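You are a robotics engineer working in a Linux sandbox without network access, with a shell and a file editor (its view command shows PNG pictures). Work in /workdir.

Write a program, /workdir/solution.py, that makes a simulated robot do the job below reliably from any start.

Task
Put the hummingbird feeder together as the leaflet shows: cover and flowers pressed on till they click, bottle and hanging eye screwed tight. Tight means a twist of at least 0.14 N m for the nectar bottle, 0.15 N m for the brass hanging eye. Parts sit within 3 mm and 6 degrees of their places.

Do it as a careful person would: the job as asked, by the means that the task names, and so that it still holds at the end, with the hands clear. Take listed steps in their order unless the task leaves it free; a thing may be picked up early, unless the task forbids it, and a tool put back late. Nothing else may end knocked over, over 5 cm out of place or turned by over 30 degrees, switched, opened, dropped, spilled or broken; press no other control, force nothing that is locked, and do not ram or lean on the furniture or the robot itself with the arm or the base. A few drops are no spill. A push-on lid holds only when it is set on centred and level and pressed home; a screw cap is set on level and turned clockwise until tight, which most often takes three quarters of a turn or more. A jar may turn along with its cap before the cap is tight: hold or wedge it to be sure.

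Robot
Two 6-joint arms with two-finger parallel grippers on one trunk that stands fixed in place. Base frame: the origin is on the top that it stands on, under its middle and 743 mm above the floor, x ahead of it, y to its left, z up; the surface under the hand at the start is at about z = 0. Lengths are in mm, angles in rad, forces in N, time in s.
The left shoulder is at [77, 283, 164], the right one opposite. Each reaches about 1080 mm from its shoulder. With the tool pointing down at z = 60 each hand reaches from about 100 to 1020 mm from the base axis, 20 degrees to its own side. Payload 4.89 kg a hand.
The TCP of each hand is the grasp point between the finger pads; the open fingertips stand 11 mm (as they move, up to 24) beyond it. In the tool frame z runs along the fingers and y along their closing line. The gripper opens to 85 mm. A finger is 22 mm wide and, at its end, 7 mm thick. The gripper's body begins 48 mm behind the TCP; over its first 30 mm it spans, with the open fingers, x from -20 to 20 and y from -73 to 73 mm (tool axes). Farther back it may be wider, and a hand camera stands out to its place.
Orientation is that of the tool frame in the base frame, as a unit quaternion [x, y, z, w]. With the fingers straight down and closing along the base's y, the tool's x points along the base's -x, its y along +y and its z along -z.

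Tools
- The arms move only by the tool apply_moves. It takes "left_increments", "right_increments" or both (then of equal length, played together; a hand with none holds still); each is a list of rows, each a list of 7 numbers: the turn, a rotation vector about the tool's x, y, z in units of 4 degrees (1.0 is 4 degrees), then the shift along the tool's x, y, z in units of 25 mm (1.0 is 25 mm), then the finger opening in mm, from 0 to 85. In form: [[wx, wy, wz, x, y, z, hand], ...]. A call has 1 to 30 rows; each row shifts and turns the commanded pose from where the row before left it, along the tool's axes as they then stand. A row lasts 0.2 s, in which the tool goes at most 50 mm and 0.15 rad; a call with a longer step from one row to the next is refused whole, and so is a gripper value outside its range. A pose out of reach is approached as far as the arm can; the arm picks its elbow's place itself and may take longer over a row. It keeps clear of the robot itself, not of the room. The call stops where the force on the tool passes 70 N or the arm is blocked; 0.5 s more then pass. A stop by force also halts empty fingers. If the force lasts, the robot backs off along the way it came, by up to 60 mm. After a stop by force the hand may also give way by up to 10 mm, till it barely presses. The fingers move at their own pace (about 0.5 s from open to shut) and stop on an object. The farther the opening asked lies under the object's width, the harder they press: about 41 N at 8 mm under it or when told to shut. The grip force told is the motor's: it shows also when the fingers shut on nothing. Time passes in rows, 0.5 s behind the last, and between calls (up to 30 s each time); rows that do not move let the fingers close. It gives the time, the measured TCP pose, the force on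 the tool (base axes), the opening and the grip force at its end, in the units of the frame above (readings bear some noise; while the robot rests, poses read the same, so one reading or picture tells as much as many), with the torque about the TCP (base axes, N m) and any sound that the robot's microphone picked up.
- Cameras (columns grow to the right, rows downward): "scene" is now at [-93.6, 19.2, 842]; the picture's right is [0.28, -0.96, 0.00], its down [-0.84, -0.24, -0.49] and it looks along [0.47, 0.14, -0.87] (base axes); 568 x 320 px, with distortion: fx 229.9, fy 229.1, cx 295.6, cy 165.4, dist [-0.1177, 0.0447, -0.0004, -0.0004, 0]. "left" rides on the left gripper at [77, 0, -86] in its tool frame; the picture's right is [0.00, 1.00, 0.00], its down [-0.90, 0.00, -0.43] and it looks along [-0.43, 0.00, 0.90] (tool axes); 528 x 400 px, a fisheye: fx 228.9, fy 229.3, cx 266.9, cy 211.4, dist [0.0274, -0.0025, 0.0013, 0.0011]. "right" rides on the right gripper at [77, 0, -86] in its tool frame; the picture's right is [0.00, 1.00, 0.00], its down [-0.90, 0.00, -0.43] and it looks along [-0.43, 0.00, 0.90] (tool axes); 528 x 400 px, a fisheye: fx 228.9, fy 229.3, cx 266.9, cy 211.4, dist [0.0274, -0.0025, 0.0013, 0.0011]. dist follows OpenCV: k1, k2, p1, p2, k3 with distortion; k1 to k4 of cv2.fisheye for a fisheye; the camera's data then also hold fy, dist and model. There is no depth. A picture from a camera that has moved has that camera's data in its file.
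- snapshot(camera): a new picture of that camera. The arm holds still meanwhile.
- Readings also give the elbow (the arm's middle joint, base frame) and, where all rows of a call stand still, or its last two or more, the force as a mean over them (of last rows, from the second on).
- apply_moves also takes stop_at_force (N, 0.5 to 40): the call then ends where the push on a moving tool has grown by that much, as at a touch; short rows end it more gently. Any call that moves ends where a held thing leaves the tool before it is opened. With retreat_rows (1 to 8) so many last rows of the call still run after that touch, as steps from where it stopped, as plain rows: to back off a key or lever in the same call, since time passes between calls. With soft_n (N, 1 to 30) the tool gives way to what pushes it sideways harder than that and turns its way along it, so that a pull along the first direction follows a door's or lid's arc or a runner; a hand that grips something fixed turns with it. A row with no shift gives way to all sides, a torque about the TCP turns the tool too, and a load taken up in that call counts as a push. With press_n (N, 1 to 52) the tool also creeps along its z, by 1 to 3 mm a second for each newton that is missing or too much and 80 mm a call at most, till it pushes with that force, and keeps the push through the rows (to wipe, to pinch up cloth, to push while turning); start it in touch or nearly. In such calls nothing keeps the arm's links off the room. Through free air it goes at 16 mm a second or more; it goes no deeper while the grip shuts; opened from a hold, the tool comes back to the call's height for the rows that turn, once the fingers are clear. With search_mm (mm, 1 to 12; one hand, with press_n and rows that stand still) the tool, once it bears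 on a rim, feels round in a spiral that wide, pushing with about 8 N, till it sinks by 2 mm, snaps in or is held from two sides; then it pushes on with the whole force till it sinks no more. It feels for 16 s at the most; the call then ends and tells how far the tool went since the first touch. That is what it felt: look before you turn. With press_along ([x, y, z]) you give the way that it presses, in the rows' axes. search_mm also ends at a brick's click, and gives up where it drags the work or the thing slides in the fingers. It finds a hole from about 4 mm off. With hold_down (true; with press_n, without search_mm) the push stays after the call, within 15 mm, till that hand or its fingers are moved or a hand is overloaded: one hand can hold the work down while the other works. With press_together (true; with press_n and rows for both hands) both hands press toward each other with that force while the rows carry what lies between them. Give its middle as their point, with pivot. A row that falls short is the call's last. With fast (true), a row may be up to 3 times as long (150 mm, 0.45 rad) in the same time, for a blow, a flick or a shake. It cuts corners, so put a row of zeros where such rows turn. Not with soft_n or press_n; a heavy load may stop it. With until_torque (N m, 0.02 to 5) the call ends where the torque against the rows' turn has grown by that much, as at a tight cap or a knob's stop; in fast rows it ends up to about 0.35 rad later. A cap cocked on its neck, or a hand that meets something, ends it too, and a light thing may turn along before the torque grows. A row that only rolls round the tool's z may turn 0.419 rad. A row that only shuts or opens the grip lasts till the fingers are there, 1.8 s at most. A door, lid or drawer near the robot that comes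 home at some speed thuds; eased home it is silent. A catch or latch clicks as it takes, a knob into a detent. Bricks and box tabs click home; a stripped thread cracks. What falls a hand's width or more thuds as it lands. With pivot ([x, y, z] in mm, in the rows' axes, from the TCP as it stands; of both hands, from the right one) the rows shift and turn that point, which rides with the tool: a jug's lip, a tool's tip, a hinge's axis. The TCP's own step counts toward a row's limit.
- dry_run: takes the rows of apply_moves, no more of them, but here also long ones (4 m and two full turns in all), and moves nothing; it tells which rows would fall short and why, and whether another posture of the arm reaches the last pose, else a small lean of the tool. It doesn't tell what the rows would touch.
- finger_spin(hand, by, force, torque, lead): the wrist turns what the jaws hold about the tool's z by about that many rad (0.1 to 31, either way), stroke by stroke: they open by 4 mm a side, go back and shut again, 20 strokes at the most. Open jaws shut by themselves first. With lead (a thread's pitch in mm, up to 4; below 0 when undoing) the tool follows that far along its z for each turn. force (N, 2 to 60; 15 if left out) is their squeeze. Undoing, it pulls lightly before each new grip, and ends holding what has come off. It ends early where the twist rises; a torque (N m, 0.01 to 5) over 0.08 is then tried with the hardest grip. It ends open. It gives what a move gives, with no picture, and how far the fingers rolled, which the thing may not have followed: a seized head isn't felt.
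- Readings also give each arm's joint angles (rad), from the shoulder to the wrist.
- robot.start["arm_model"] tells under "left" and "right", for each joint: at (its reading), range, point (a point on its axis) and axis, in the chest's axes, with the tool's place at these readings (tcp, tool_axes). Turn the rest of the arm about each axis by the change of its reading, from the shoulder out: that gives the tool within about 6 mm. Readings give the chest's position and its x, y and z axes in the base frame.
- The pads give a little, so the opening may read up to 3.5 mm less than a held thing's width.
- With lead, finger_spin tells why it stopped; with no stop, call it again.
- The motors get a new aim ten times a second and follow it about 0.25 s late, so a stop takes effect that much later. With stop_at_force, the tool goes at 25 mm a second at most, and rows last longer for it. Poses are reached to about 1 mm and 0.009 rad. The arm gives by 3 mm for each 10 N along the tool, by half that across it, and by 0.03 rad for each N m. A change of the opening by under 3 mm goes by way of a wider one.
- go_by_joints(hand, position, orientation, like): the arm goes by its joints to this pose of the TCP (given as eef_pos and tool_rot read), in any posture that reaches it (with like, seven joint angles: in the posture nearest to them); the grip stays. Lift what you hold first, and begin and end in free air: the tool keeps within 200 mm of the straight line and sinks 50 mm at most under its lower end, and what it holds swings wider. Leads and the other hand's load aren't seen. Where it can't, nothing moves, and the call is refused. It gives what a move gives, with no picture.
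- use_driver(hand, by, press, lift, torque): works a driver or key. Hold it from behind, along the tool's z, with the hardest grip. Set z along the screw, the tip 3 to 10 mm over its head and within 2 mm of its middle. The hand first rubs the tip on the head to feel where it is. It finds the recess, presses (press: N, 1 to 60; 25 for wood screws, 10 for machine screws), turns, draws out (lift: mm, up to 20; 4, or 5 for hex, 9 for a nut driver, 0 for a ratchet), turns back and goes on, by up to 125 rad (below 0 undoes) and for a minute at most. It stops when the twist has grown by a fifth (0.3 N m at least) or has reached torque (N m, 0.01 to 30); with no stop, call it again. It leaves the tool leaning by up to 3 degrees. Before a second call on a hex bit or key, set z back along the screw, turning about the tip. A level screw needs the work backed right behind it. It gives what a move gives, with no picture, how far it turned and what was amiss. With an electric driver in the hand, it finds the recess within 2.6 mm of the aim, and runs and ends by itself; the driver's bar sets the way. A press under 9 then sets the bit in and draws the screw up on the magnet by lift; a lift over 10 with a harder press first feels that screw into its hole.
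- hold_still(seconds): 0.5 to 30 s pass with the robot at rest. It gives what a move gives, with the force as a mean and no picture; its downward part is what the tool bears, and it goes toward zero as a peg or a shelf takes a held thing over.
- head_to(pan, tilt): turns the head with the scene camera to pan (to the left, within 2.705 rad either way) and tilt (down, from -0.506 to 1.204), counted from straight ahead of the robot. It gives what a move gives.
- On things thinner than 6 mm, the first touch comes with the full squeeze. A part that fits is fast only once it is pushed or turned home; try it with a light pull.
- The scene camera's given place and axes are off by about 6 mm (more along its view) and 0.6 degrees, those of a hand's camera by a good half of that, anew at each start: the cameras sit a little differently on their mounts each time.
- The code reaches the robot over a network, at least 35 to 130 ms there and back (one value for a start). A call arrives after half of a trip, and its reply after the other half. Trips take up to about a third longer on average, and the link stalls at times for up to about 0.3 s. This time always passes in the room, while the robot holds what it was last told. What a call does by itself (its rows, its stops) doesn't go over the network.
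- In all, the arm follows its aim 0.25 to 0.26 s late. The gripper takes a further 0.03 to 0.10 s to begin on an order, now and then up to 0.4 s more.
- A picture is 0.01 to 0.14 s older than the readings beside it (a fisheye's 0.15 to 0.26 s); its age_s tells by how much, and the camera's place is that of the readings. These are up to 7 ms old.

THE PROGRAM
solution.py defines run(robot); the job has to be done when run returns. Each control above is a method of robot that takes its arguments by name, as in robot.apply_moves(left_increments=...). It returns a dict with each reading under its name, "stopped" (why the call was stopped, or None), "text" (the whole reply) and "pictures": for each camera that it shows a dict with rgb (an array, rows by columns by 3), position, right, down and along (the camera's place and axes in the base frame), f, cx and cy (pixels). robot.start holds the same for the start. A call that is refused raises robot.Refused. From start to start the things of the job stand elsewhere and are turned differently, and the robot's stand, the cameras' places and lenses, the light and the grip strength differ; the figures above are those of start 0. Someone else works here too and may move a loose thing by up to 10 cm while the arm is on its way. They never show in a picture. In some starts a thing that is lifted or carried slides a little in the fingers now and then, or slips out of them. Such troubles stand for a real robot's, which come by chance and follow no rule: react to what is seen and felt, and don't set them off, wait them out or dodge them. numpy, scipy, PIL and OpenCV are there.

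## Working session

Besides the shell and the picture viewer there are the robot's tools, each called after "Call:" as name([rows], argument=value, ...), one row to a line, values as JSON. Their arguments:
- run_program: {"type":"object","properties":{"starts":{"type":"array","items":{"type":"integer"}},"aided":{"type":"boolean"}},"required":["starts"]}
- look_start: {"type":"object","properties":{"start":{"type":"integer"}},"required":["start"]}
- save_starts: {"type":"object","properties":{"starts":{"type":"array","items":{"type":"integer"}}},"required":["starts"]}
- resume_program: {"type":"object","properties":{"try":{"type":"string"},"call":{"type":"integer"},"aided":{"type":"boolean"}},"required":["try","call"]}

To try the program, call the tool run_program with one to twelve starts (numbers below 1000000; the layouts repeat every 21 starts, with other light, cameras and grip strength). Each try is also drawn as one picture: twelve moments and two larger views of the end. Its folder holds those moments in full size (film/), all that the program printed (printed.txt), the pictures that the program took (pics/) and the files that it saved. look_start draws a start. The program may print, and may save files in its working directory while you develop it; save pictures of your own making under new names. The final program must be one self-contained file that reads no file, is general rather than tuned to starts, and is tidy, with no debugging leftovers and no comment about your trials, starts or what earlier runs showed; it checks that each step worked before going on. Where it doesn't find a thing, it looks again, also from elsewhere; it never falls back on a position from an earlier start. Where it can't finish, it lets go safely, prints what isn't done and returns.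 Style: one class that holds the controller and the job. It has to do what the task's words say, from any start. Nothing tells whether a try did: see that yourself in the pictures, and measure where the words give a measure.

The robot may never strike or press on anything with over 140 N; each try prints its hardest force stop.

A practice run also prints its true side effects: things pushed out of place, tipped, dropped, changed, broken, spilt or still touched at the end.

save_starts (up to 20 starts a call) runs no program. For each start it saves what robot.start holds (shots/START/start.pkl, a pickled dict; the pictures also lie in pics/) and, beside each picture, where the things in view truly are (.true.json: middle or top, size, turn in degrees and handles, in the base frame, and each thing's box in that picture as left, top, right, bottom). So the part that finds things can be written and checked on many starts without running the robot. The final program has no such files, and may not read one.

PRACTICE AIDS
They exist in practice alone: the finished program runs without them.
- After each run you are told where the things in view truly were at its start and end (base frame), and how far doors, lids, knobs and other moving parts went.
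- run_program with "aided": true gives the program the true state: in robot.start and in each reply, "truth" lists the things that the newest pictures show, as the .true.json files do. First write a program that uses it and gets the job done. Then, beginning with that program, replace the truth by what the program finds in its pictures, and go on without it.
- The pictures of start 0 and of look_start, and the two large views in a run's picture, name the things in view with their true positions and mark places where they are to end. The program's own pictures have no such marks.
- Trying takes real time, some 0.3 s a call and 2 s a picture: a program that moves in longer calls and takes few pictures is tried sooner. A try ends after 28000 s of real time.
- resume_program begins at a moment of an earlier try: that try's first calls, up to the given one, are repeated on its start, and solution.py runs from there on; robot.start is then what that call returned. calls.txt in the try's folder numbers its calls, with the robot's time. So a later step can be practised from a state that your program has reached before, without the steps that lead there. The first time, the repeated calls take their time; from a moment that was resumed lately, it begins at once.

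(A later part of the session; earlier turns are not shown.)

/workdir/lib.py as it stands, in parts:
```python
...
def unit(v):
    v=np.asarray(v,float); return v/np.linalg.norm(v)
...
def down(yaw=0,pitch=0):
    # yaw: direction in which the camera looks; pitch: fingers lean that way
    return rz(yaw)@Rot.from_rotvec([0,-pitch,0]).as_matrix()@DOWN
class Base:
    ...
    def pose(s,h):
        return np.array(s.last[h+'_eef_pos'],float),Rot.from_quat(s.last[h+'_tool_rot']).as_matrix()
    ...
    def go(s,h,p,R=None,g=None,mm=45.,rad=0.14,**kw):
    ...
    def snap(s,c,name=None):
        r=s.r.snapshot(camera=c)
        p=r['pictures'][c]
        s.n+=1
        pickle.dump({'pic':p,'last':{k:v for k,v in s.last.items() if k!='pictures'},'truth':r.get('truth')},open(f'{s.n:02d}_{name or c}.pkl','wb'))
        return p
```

Call:
run_program(starts=[0], aided=true)

```text
start 0: the program ran to its end; ended at 10 s after 12 calls; force stops 0; side effects: none; picture: runs/004_start0/film.png
truly, at the start (base frame, mm): nectar dish middle [300.0, 100.0, 15.0], turned -178.0 degrees; copper rain roof middle [276.0, 480.0, 18.0], turned -10.0 degrees; ant moat cup middle [151.0, 200.0, 14.0], turned -59.0 degrees; feeder cover middle [296.0, 287.0, 14.0], turned -81.0 degrees; feeding flower middle [166.0, 84.0, 10.0], turned 171.0 degrees; feeding flower middle [379.0, -200.0, 10.0], turned -152.0 degrees; feeding flower middle [211.0, -217.0, 10.0], turned 135.0 degrees; feeding flower middle [172.0, 0.0, 10.0], turned 2.0 degrees; nectar bottle middle [524.0, -2.0, 96.0], turned 149.0 degrees; brass hanging eye middle [452.0, 306.0, 23.0], turned 78.0 degrees; leaflet middle [613.0, 370.0, 133.0], turned -98.0 degrees; drying block middle [305.0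, -115.0, 10.0], turned -90.0 degrees
truly, at the end (base frame, mm): nectar dish middle [300.0, 100.0, 15.0], turned -178.0 degrees; copper rain roof middle [276.0, 480.0, 18.0], turned -10.0 degrees; ant moat cup middle [151.0, 200.0, 14.0], turned -59.0 degrees; feeder cover middle [296.0, 287.0, 14.0], turned -81.0 degrees; feeding flower middle [166.0, 84.0, 10.0], turned 171.0 degrees; feeding flower middle [379.0, -200.0, 10.0], turned -152.0 degrees; feeding flower middle [211.0, -217.0, 10.0], turned 135.0 degrees; feeding flower middle [172.0, 0.0, 10.0], turned 2.0 degrees; nectar bottle middle [524.0, -2.0, 96.0], turned 149.0 degrees; brass hanging eye middle [452.0, 306.0, 23.0], turned 78.0 degrees; leaflet middle [613.0, 370.0, 133.0], turned -98.0 degrees; drying block middle [305.0, -115.0, 10.0], turned -90.0 degrees
name': 'brass hanging eye', 'centre': [452.0, 306.0, 23.0], 'size': [31.0, 22.0, 45.0], 'yaw': 78.0, 'tilt': 0, 'foot_top_z': [0.0, 45.0]}, {'name': 'leaflet', 'centre': [613.0, 370.0, 133.0], 'size': [420.0, 193.0, 265.0], 'yaw': -98.0, 'tilt': 0, 'foot_top_z': [0.0, 265.0]}, {'name': 'drying block', 'centre': [305.0, -115.0, 10.0], 'size': [180.0, 120.0, 20.0], 'yaw': -90.0, 'tilt': 0, 'foot_top_z': [0.0, 20.0]}]
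go left [420. 351. 316.] err [ 0.7  0.2 -1.9] [ 0.    -0.002  0.   ] F [-0.4, 0.3, -0.3] [0.0, -0.04, 0.01] open 85.3 0.1 t 1.6
t: 1.6
left_eef_pos: [420.7, 351.2, 314.1]
left_tool_rot: [0.0, 1.0, 0.0, 0.001]
left_wrist_force: [-0.4, 0.3, -0.3]
left_ft_torque: [0.0, -0.04, 0.01]
left_opening: 85.3
left_grip_force: 0.1
left_joint angles: [-0.185, -0.361, 0.0, 1.946, 1.587, 1.569, -0.185]
left_elbow: [-91.0, 386.9, 562.8]
right_eef_pos: [550.7, -105.3, 252.2]
right_tool_rot: [0.0, 1.0, 0.0, 0.0]
right_wrist_force: [-0.1, 0.2, -0.5]
right_ft_torque: [0.0, 0.02, 0.01]
right_opening: 85.2
right_grip_force: 0.1
right_joint angles: [0.339, 0.201, 0.0, 1.592, 1.792, 1.571, 0.339]
right_elbow: [140.7, -384.9, 578.3]
left joints allow a turn about the tool's z of: [2.793, -3.142]
chest position: [0.1, 0.1, 164.1]
chest axes: [[1.0, 0.0002, 0.0], [-0.0002, 1.0, 0.0], [0.0, 0.0, 1.0]]
head pan, tilt: [0.281, 1.054]
dict_keys(['stopped', 'text', 't', 'left_eef_pos', 'left_tool_rot', 'left_wrist_force', 'left_ft_torque', 'left_opening', 'left_grip_force', 'left_joint angles', 'left_elbow', 'right_eef_pos', 'right_tool_rot', 'right_wrist_force', 'right_ft_torque', 'right_opening', 'right_grip_force', 'right_joint angles', 'right_elbow', "left joints allow a turn about the tool's z of", 'chest position', 'chest axes', 'head pan, tilt', 'truth', 'pictures'])
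go left [430. 380. 300.] err [-0.2  0.3  3. ] [-0.0023  0.0015 -0.0022] F [0.2, 0.1, -0.1] [0.0, 0.02, -0.02] open 85.3 0.0 t 3.0
go left [480. 290. 260.] err [-0.8  0.8 -3.8] [0.0072 0.0028 0.002 ] F [-0.1, -0.5, 0.0] [0.04, 0.0, -0.01] open 85.3 0.0 t 4.3
go left [490. 460. 260.] err [0.1 0.5 2.1] [-0.006  -0.0026 -0.0051] F [0.6, 0.0, 0.3] [0.04, 0.03, 0.06] open 85.3 0.1 t 5.9
go left [470. 290. 170.] err [-0.2 -3.5 -1.9] [ 0.0015 -0.0031  0.0069] F [0.7, -0.5, -0.4] [-0.04, -0.01, -0.01] open 85.3 0.1 t 7.6
go left [480. 460. 170.] err [ 2.2 -0.1 -3.1] [ 0.0006 -0.0011  0.0025] F [0.6, -0.2, -0.7] [-0.01, -0.01, 0.0] open 85.3 0.0 t 9.3
dict_keys(['stopped', 'text', 'taken', 'truth', 'pictures']) taken
```

```bash
cd /workdir; ls -R runs/004_start0; cat runs/004_start0/calls.txt | cut -c1-200; head -c 600 runs/004_start0/printed.txt
```

```text
runs/004_start0:
01_left.pkl
02_left.pkl
03_left.pkl
04_left.pkl
05_left.pkl
calls.txt
film
film.png
pics
printed.txt
solution.py

runs/004_start0/film:
00_0s.png
01_0s.png
02_6s.png
03_6s.png
04_6s.png
05_6s.png
06_10s.png
07_10s.png
08_10s.png
09_10s.png
10_10s.png
11_10s.png

runs/004_start0/pics:
000_left.json
000_left.png
000_right.json
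000_right.png
000_scene.json
000_scene.png
003_left.json
003_left.png
005_left.json
005_left.png
008_left.json
008_left.png
010_left.json
010_left.png
012_left.json
012_left.png
013_scene.json
013_scene.png
1 1.6 s apply_moves
2 3.0 s apply_moves
3 3.1 s snapshot
4 4.3 s apply_moves
5 4.4 s snapshot
6 5.9 s apply_moves
7 6.0 s snapshot
8 7.6 s apply_moves
9 7.7 s snapshot
10 9.3 s apply_moves
11 9.4 s snapshot
12 9.5 s snapshot
dict_keys(['stopped', 'text', 't', 'left_eef_pos', 'left_tool_rot', 'left_wrist_force', 'left_ft_torque', 'left_opening', 'left_grip_force', 'left_joint angles', 'left_elbow', 'right_eef_pos', 'right_tool_rot', 'right_wrist_force', 'right_ft_torque', 'right_opening', 'right_grip_force', 'right_joint angles', 'right_elbow', 'chest position', 'chest axes', 'head pan, tilt', 'truth', 'pictures', 'arm_model'])
[{'name': 'nectar dish', 'centre': [300.0, 100.0, 15.0], 'size': [181.0, 180.0, 30.0], 'yaw': -178.0, 'tilt': 0, 'foot_top_z': [0.0, 30.0]}, {'name': 'copper rain roof', 'centre': [276.0, 48
```

View /workdir/runs/004_start0/film.png

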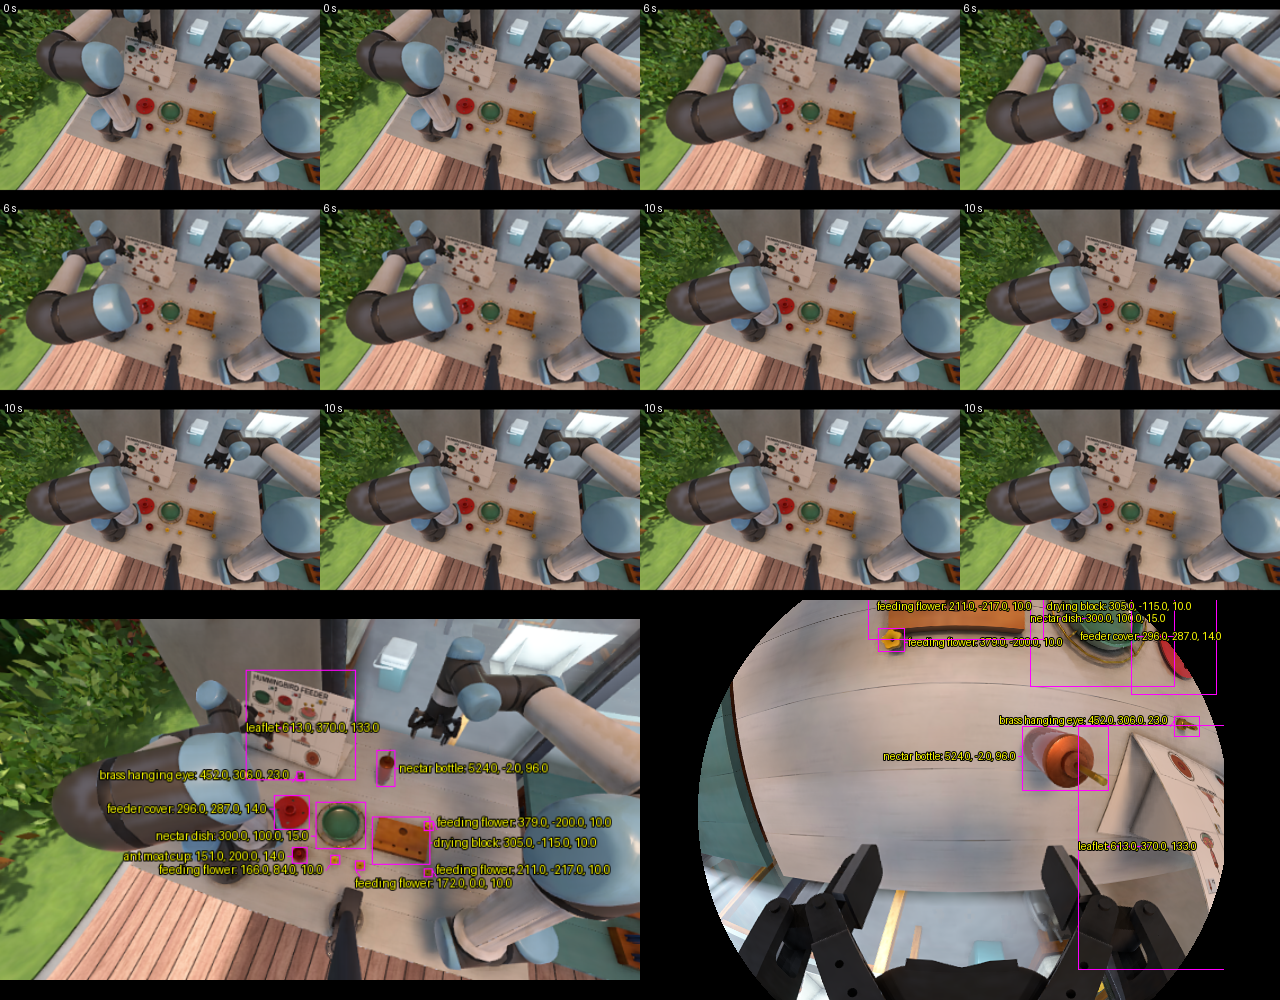

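```bash
cd /workdir; python3 -c "
import cv2
for n in ['003','005','008','010','012']:
    i=cv2.imread(f'runs/004_start0/pics/{n}_left.png')[::-1,::-1]
    cv2.imwrite(f'v/l{n}.png',cv2.resize(i,None,fx=2.6,fy=2.6,interpolation=cv2.INTER_LANCZOS4))
"
```

```text
(no output)
```

View /workdir/v/l010.png

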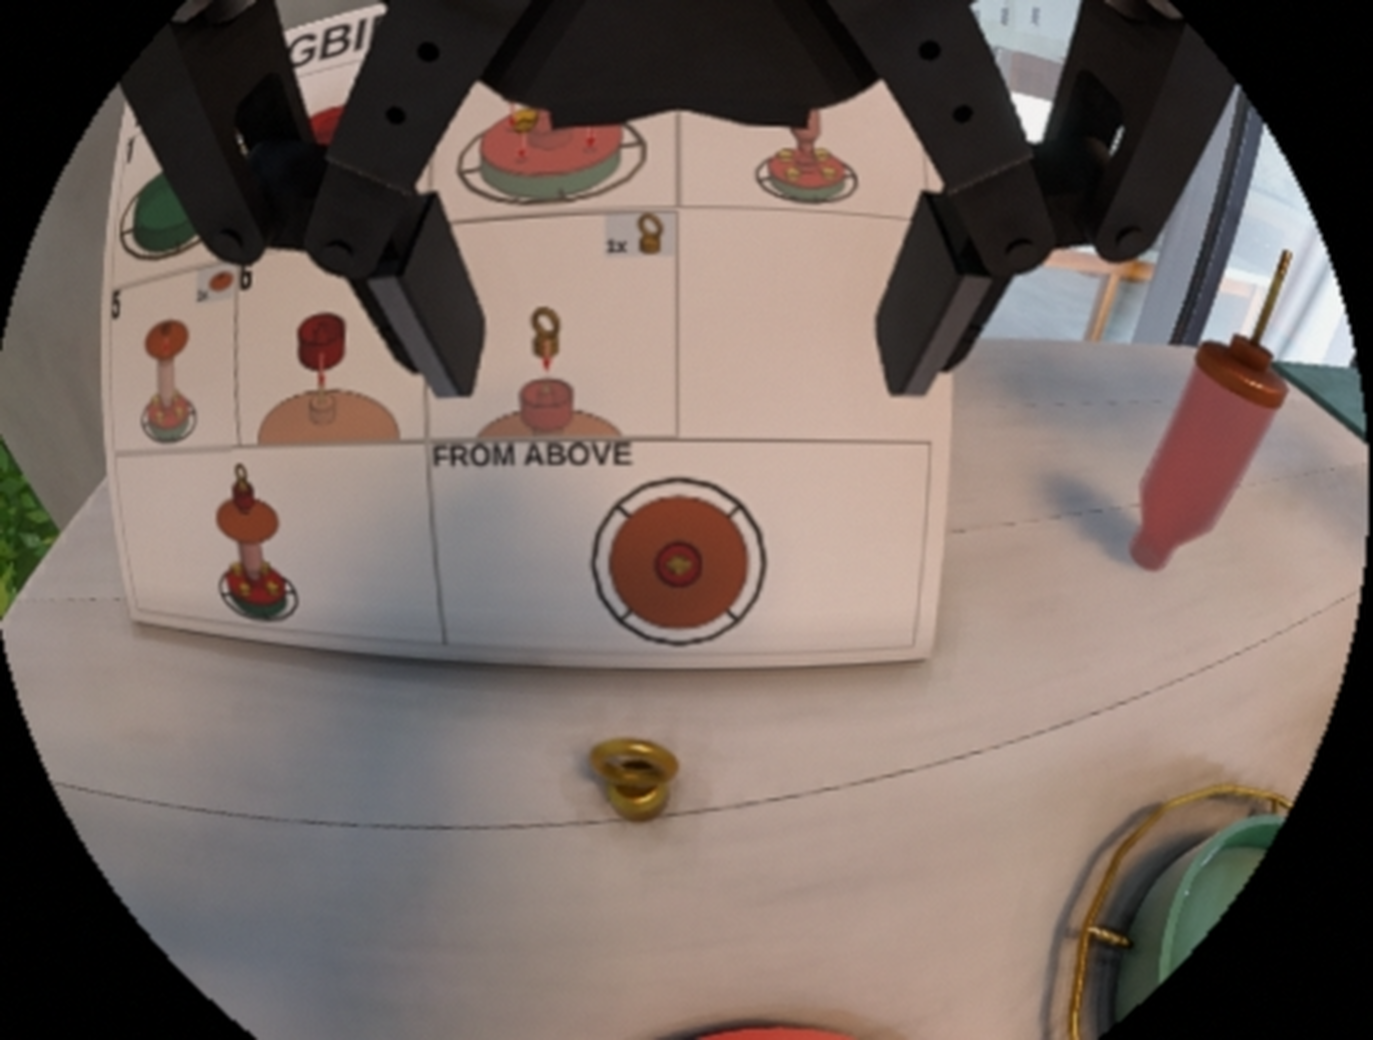

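View /workdir/v/l012.png

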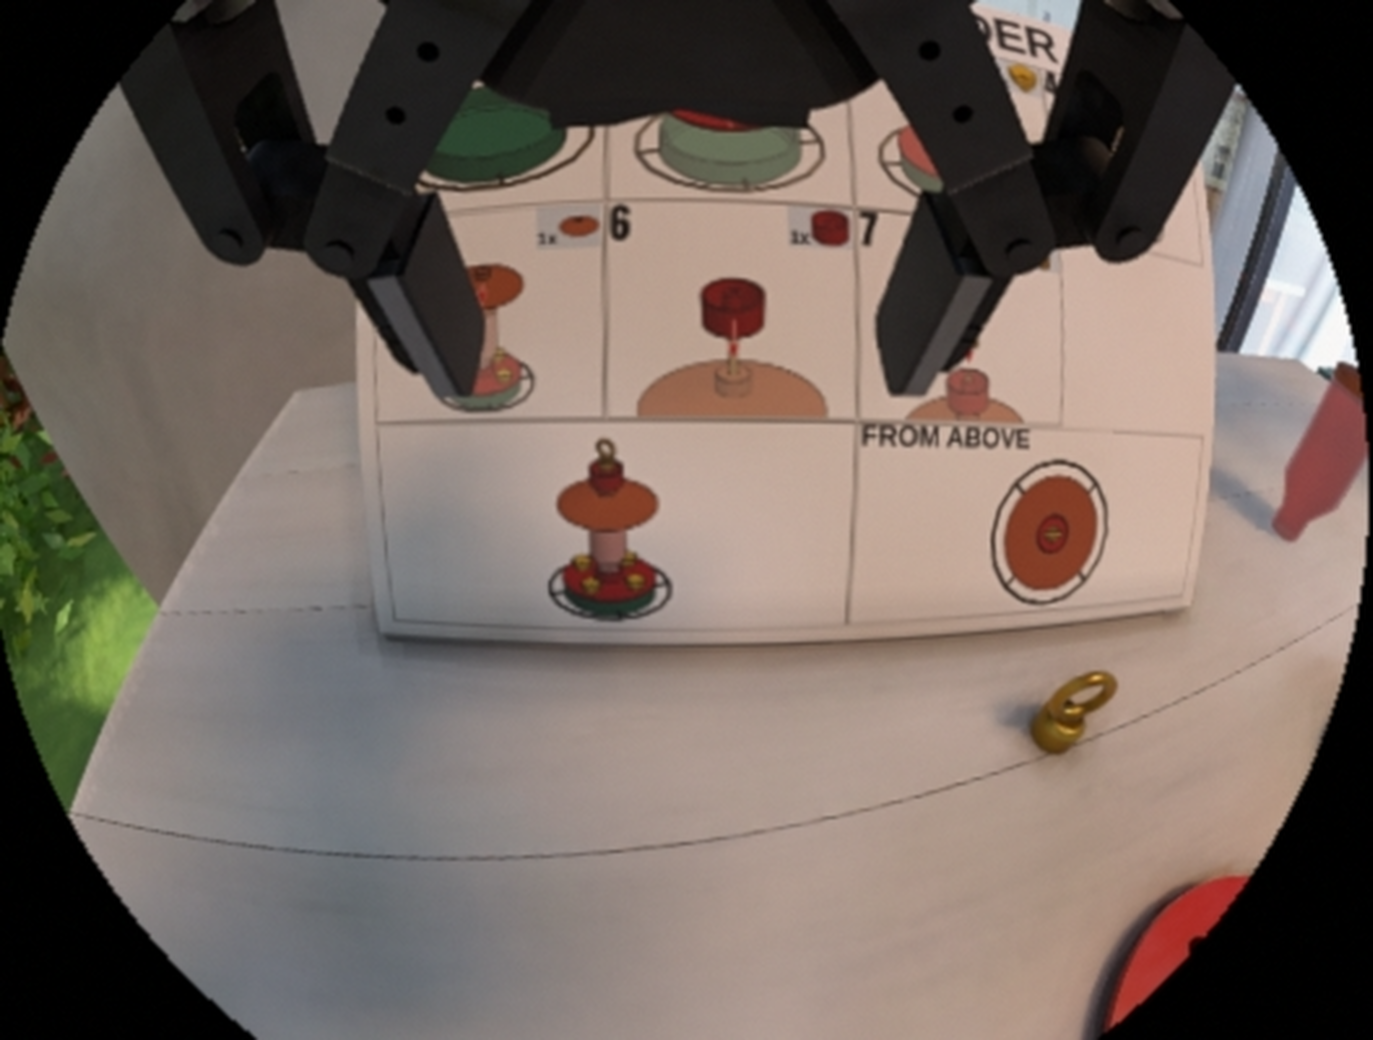

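View /workdir/v/l005.png

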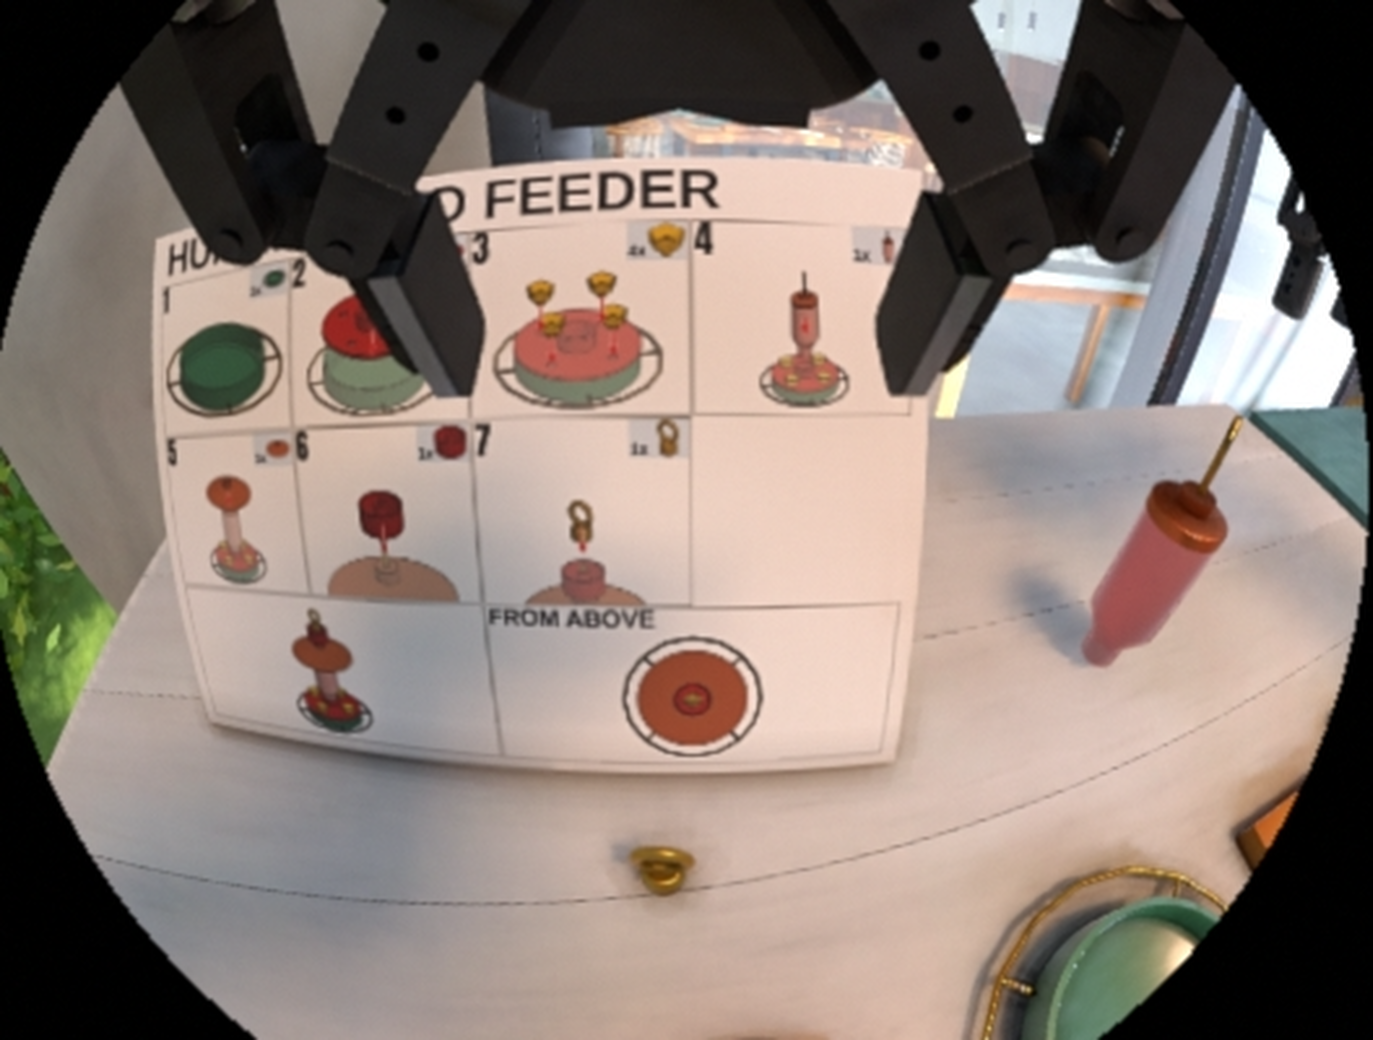

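View /workdir/v/l008.png

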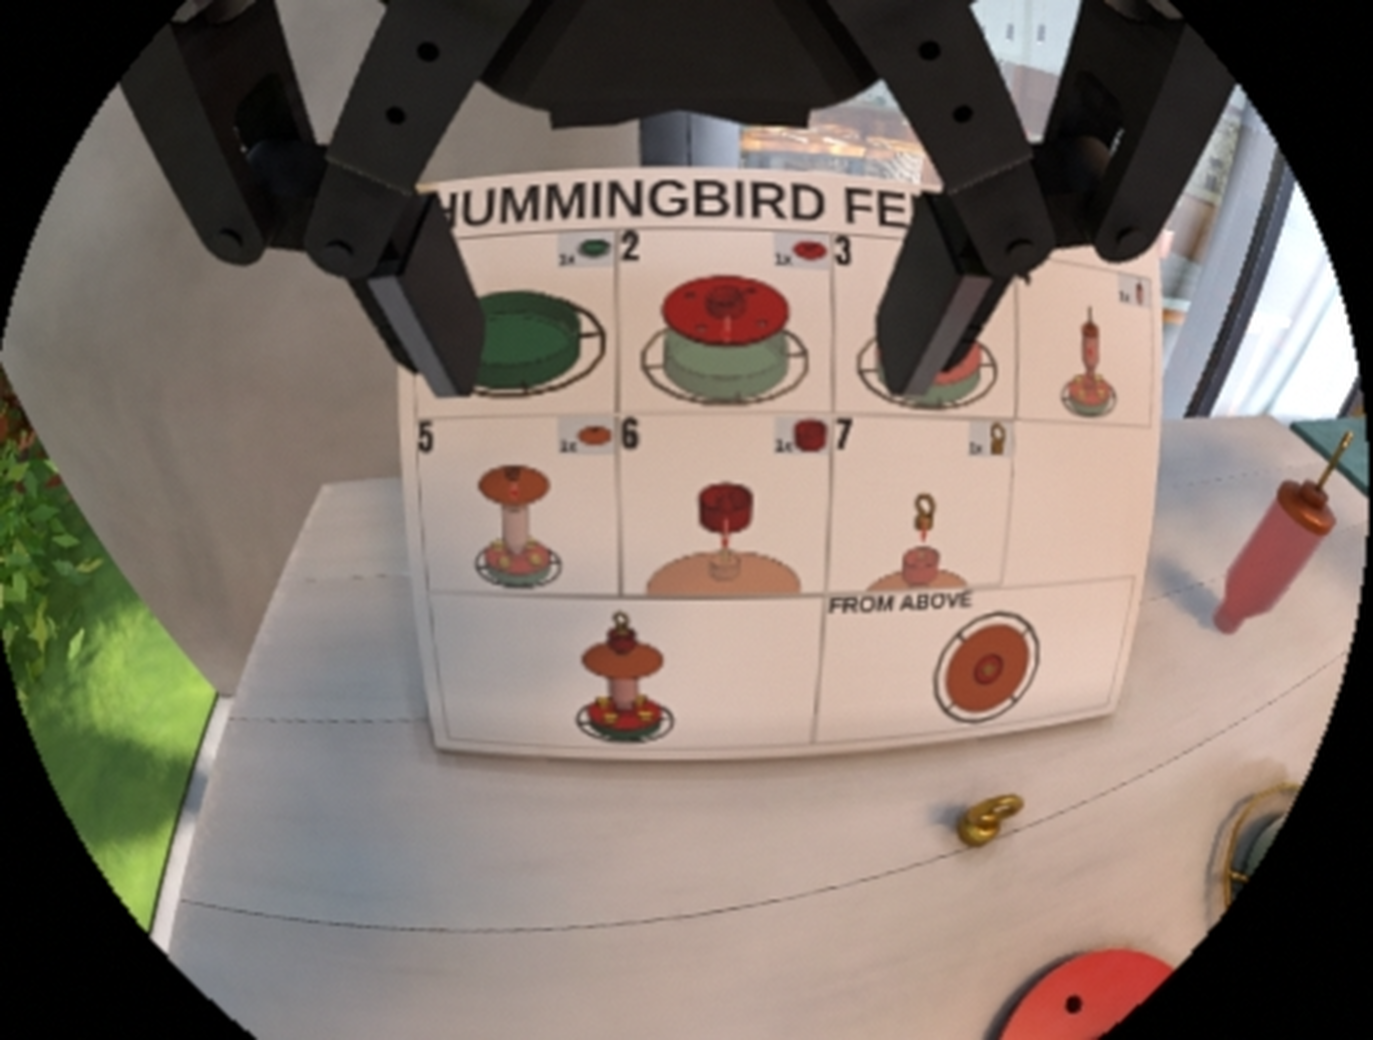

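```bash
cd /workdir; cat >> lib.py <<'E'
CAM_P=np.array([77.,0,-86]); CAM_A=unit([-0.4305,0,0.9026])
def view_pose(target,dist,yaw,elev):
    # elev: angle of the line of sight from straight down
    R=down(yaw,elev-0.445)
    c=np.array(target,float)-dist*(R@CAM_A)
    return c-R@CAM_P,R
E
cat > e2.py <<'E'
def run(robot):
    b=Base(robot)
    def v(h,name,t,d,yaw,el,up=False):
        p,R=view_pose(t,d,yaw,el)
        if up:
            p0,_=b.pose(h); b.go(h,[p0[0],p0[1],max(p0[2],150)]); b.go(h,[p[0],p[1],max(p[2],150)],R)
        b.go(h,p,R); b.snap(h,name)
    b.go('left',[400,351,316],down(0,0))
    v('left','cover',[296,287,20],150,0,0,True)
    v('left','cover',[296,287,20],150,0,0.5)
    v('left','cover',[296,287,20],150,-1.2,0.5)
    v('left','eye',[452,306,20],135,-1.2,0.6,True)
    v('left','eye',[452,306,20],135,-1.2,0.0)
    v('left','roof',[276,480,20],160,0,0.0,True)
    v('left','roof',[276,480,20],160,0,0.6)
    v('left','cup',[151,200,20],130,-1.2,0.0,True)
    v('left','cup',[151,200,20],135,-1.2,0.5)
    v('left','dish',[300,100,20],170,-1.2,0.0,True)
    v('left','dish',[300,100,20],170,-1.2,0.6)
    b.go('left',[350,400,300],down(0,0))
    b.go('right',[400,-200,300],down(0,0))
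    v('right','flower',[379,-200,10],125,0,0.0,True)
    v('right','flower',[379,-200,10],135,0,0.5)
    v('right','flower',[379,-200,10],150,1.5,0.9)
    v('right','block',[305,-115,20],160,1.5,0.0,True)
    v('right','block',[305,-115,20],160,1.5,0.5)
    b.go('right',[480,-170,200],down(1.5,0.3))
    v('right','bottle',[524,-2,120],230,1.5,1.2)
    v('right','bottle',[524,-2,60],230,1.5,1.2)
E
cat lib.py e2.py > solution.py
```

```text
(no output)
```

Call:
run_program(starts=[0], aided=true)

```text
start 0: the program ran to its end; ended at 56 s after 54 calls; force stops 0; side effects: none; picture: runs/005_start0/film.png
truly, at the start (base frame, mm): nectar dish middle [300.0, 100.0, 15.0], turned -178.0 degrees; copper rain roof middle [276.0, 480.0, 18.0], turned -10.0 degrees; ant moat cup middle [151.0, 200.0, 14.0], turned -59.0 degrees; feeder cover middle [296.0, 287.0, 14.0], turned -81.0 degrees; feeding flower middle [166.0, 84.0, 10.0], turned 171.0 degrees; feeding flower middle [379.0, -200.0, 10.0], turned -152.0 degrees; feeding flower middle [211.0, -217.0, 10.0], turned 135.0 degrees; feeding flower middle [172.0, 0.0, 10.0], turned 2.0 degrees; nectar bottle middle [524.0, -2.0, 96.0], turned 149.0 degrees; brass hanging eye middle [452.0, 306.0, 23.0], turned 78.0 degrees; leaflet middle [613.0, 370.0, 133.0], turned -98.0 degrees; drying block middle [305.0, -115.0, 10.0], turned -90.0 degrees
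truly, at the end (base frame, mm): nectar dish middle [300.0, 100.0, 15.0], turned -178.0 degrees; copper rain roof middle [276.0, 480.0, 18.0], turned -10.0 degrees; ant moat cup middle [151.0, 200.0, 14.0], turned -59.0 degrees; feeder cover middle [296.0, 287.0, 14.0], turned -81.0 degrees; feeding flower middle [166.0, 84.0, 10.0], turned 171.0 degrees; feeding flower middle [379.0, -200.0, 10.0], turned -152.0 degrees; feeding flower middle [211.0, -217.0, 10.0], turned 135.0 degrees; feeding flower middle [172.0, 0.0, 10.0], turned 2.0 degrees; nectar bottle middle [524.0, -2.0, 96.0], turned 149.0 degrees; brass hanging eye middle [452.0, 306.0, 23.0], turned 78.0 degrees; drying block middle [305.0, -115.0, 10.0], turned -90.0 degrees; leaflet middle [614.0, 370.0, 133.0], turned -98.0 degrees
-0.0292  1.0846] F [0.2, 0.2, -0.1] [0.0, 0.0, 0.01] open 85.3 0.1 t 25.5
go left [265.9 451.1 151.5] err [0. 0. 0.] [0. 0. 0.] F [-1.0, 0.7, 1.2] [0.01, -0.01, 0.02] open 85.3 0.0 t 26.5
go left [311.8  69.7 150. ] err [ 0.7 -0.2 -2. ] [ 0.0042 -0.0061  0.0008] F [0.1, 0.7, -0.4] [-0.05, 0.01, -0.01] open 85.3 0.0 t 29.7
go left [311.8  69.7  79.2] err [ 0.9 -0.7 -1.6] [ 0.0026  0.0026 -0.0001] F [-0.3, -0.7, 0.9] [0.0, 0.02, 0.01] open 85.3 0.0 t 31.4
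go left [297.6 106.2  87.2] err [0.2 0.1 2.9] [-0.0061 -0.0011 -0.0028] F [-0.6, -0.8, -0.9] [0.0, 0.0, -0.01] open 85.3 0.0 t 33.2
go left [350. 400. 300.] err [ 0.7  0.3 -2.4] [-0.002  0.002 -0.006] F [0.1, -1.3, -0.2] [0.01, 0.04, 0.03] open 85.3 0.1 t 35.7
go right [ 400. -200.  300.] err [ 1.5  0.8 -1.4] [ 0.004 -0.004 -0.002] F [0.4, -0.7, 0.5] [0.03, 0.02, -0.02] open 85.2 0.1 t 37.4
go right [ 401.5 -199.2  298.6] err [ 0.2  0.1 -0.1] [-0.004  0.004 -0.   ] F [0.0, -0.1, -0.6] [0.04, 0.01, -0.01] open 85.2 0.0 t 38.2
go right [ 411.5 -200.   150. ] err [-1.  -0.7  1.2] [0.0004 0.0028 0.002 ] F [-0.3, 0.3, 0.8] [-0.01, 0.0, 0.0] open 85.2 0.0 t 39.6
go right [ 411.5 -200.    24.2] err [ 1.9 -1.7  3.3] [0.0004 0.0028 0.002 ] F [0.4, 0.0, 0.0] [0.03, -0.03, 0.02] open 85.2 0.1 t 40.8
go right [ 395.9 -200.    46.8] err [-1.3  1.8 -1.7] [-0.002  -0.005  -0.0001] F [0.4, -0.3, 0.0] [0.01, 0.01, 0.0] open 85.2 0.1 t 42.3
go right [ 378.3 -210.5   59.8] err [-0.4 -0.2 -0.2] [-0.0011 -0.0009 -0.0006] F [-0.2, -0.8, 0.4] [0.03, 0.0, -0.03] open 85.2 0.1 t 45.5
go right [ 377.9 -210.7  150. ] err [-0.3 -1.7 -0.9] [-0.0027  0.0007 -0.0028] F [0.8, -0.1, 0.2] [0.02, -0.02, -0.04] open 85.2 0.1 t 46.8
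go right [307.3 -82.6 150. ] err [-1.4  2.1  0.1] [-0.0017 -0.0083  0.0017] F [-0.4, -0.6, -0.2] [-0.03, -0.02, -0.02] open 85.2 0.1 t 48.8
go right [307.3 -82.6  69.2] err [ 2.9  0.2 -0.4] [ 0.0046  0.0055 -0.0001] F [-0.2, -0.2, -0.1] [-0.01, 0.01, 0.02] open 85.2 0.2 t 49.9
go right [ 305.3 -110.1   78.8] err [-1.  -0.2  1.9] [0.0002 0.0004 0.0043] F [0.0, -0.3, -0.3] [0.01, 0.01, -0.02] open 85.2 0.0 t 51.4
go right [ 480. -170.  200.] err [ 0.5 -2.5 -1.1] [ 0.0041  0.0027 -0.0046] F [1.1, 0.2, -0.5] [0.03, 0.05, -0.01] open 85.2 0.0 t 53.2
go right [ 517.  -101.1  193.5] err [-2.3 -0.8 -1.4] [-0.0064 -0.0008  0.0004] F [0.5, -0.3, 0.3] [0.0, -0.01, 0.01] open 85.2 0.1 t 54.6
go right [ 517.  -101.1  133.5] err [-1.   1.6 -0.4] [0.0046 0.0033 0.0007] F [0.6, -0.4, 0.2] [0.03, -0.02, -0.03] open 85.2 0.1 t 55.8
```

```bash
cd /workdir; cat runs/005_start0/printed.txt | head -24 | cut -c1-170; cat > show.py <<'E'
import sys,pickle,cv2,numpy as np
# show.py out cols scale crop(x0,y0,x1,y1|all) pkls
out=sys.argv[1];cols=int(sys.argv[2]);sc=float(sys.argv[3]);crop=sys.argv[4]
ims=[]
for f in sys.argv[5:]:
    i=cv2.imread(f) if f.endswith('png') else pickle.load(open(f,'rb'))['pic']['rgb'][:,:,::-1].copy()
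    if crop!='all':
        x0,y0,x1,y1=map(int,crop.split(','));i=i[y0:y1,x0:x1]
    i=cv2.resize(i,None,fx=sc,fy=sc,interpolation=cv2.INTER_CUBIC if sc>1 else cv2.INTER_AREA)
    cv2.putText(i,f.split('/')[-1],(3,14),0,0.5,(0,255,255),1);ims.append(i)
h=max(i.shape[0] for i in ims);w=max(i.shape[1] for i in ims)
rows=(len(ims)+cols-1)//cols
M=np.zeros((h*rows,w*cols,3),np.uint8)
for k,i in enumerate(ims):
    r,c=divmod(k,cols);M[r*h:r*h+i.shape[0],c*w:c*w+i.shape[1]]=i
cv2.imwrite(out,M)
E
python3 show.py v/a.png 3 1.7 114,60,414,340 runs/005_start0/0[1-9]*.pkl;  python3 show.py v/b.png 3 1.7 114,60,414,340 runs/005_start0/1*.pkl
```

```text
go left [400. 351. 316.] err [-1.1 -1.5 -1.6] [ 0.    -0.006  0.   ] F [0.0, -1.0, 0.2] [-0.03, -0.05, 0.02] open 85.3 0.0 t 1.6
go left [398.9 349.5 314.4] err [0.3 0.  0. ] [ 0.     0.006 -0.002] F [0.2, 0.1, -0.1] [0.0, 0.01, -0.02] open 85.3 0.1 t 2.4
go left [328.5 287.  150. ] err [-1.4  3.7 -0.5] [ 0.0015 -0.0035 -0.0024] F [-0.5, 0.7, 0.5] [-0.01, -0.01, 0.0] open 85.3 0.1 t 4.0
go left [328.5 287.   59.2] err [ 1.3 -0.5 -0. ] [-0.0006  0.0047  0.0063] F [-0.1, 0.0, -1.1] [-0.01, -0.04, 0.0] open 85.3 0.2 t 5.2
go left [305.7 287.   70. ] err [ 0.3 -2.   0.9] [-0.0059 -0.001  -0.0022] F [-0.6, -0.9, -0.1] [0.0, -0.02, 0.03] open 85.3 0.1 t 6.8
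go left [299.5 278.   70. ] err [0.7 1.  0.5] [ 0.0061 -0.0001 -0.0009] F [0.1, -0.1, 0.4] [0.02, -0.01, -0.01] open 85.3 0.1 t 9.3
go left [300.2 279.  150. ] err [-1.9 -1.   0.6] [ 0.0005 -0.0027  0.0045] F [-0.1, 0.4, 0.2] [-0.01, 0.04, 0.02] open 85.3 0.1 t 10.5
go left [456.8 293.8 150. ] err [ 1.2 -1.9 -0.2] [-0.0037  0.0092 -0.0063] F [1.2, 0.6, 0.1] [0.04, -0.01, 0.02] open 85.3 0.0 t 11.9
go left [456.8 293.8  58.3] err [ 0.   1.6 -0.2] [ 0.0015 -0.0036  0.002 ] F [-0.2, 0.3, 0.5] [0.03, 0.02, 0.0] open 85.3 0.1 t 13.1
go left [463.8 275.7  44.2] err [ 1.2 -0.5  0.3] [ 0.0037 -0.0034  0.0014] F [-1.8, 0.0, 2.1] [0.01, -0.25, 0.0] open 85.3 0.0 t 14.8
go left [465.  275.2 150. ] err [-3.5  1.4 -0.7] [-0.0044  0.0012 -0.0022] F [-0.4, -0.4, -0.1] [0.0, 0.02, -0.02] open 85.3 0.0 t 16.2
go left [308.5 480.  150. ] err [ 2.9 -1.2 -0.9] [-0.0039 -0.0055  0.0009] F [0.5, -0.1, 0.2] [0.01, 0.03, -0.02] open 85.3 0.1 t 18.6
go left [308.5 480.   69.2] err [-1.6 -1.1  0.4] [ 0.0058  0.0066 -0.0013] F [-0.1, -0.3, 0.9] [-0.03, -0.01, -0.01] open 85.3 0.1 t 19.6
go left [275. 480.  79.] err [ 4.2  0.8 -0.5] [-0.0002  0.0349  0.002 ] F [0.9, 0.3, -0.5] [-0.02, 0.02, -0.02] open 85.3 0.1 t 21.6
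go left [279.2 480.8 150. ] err [-0.3 -0.4 -0.5] [0.002  0.     0.0001] F [0.0, 0.2, -0.3] [0.02, -0.01, -0.01] open 85.3 0.1 t 22.8
go left [162.8 169.7 150. ] err [103.  281.5   1.6] [-0.3048 -0.4451  1.0523] F [0.9, -0.2, -0.2] [0.03, 0.0, 0.0] open 85.3 0.1 t 23.8
go left [162.8 169.7  39.2] err [103.1 281.4 112.3] [-0.3065 -0.4439  1.0527] F [-0.3, 0.6, -0.4] [0.0, 0.0, 0.01] open 85.3 0.1 t 24.6
go left [157.1 184.3  56.8] err [108.8 266.8  94.7] [ 0.0146 -0.0292  1.0846] F [0.2, 0.2, -0.1] [0.0, 0.0, 0.01] open 85.3 0.1 t 25.5
go left [265.9 451.1 151.5] err [0. 0. 0.] [0. 0. 0.] F [-1.0, 0.7, 1.2] [0.01, -0.01, 0.02] open 85.3 0.0 t 26.5
go left [311.8  69.7 150. ] err [ 0.7 -0.2 -2. ] [ 0.0042 -0.0061  0.0008] F [0.1, 0.7, -0.4] [-0.05, 0.01, -0.01] open 85.3 0.0 t 29.7
go left [311.8  69.7  79.2] err [ 0.9 -0.7 -1.6] [ 0.0026  0.0026 -0.0001] F [-0.3, -0.7, 0.9] [0.0, 0.02, 0.01] open 85.3 0.0 t 31.4
go left [297.6 106.2  87.2] err [0.2 0.1 2.9] [-0.0061 -0.0011 -0.0028] F [-0.6, -0.8, -0.9] [0.0, 0.0, -0.01] open 85.3 0.0 t 33.2
go left [350. 400. 300.] err [ 0.7  0.3 -2.4] [-0.002  0.002 -0.006] F [0.1, -1.3, -0.2] [0.01, 0.04, 0.03] open 85.3 0.1 t 35.7
go right [ 400. -200.  300.] err [ 1.5  0.8 -1.4] [ 0.004 -0.004 -0.002] F [0.4, -0.7, 0.5] [0.03, 0.02, -0.02] open 85.2 0.1 t 37.4
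```

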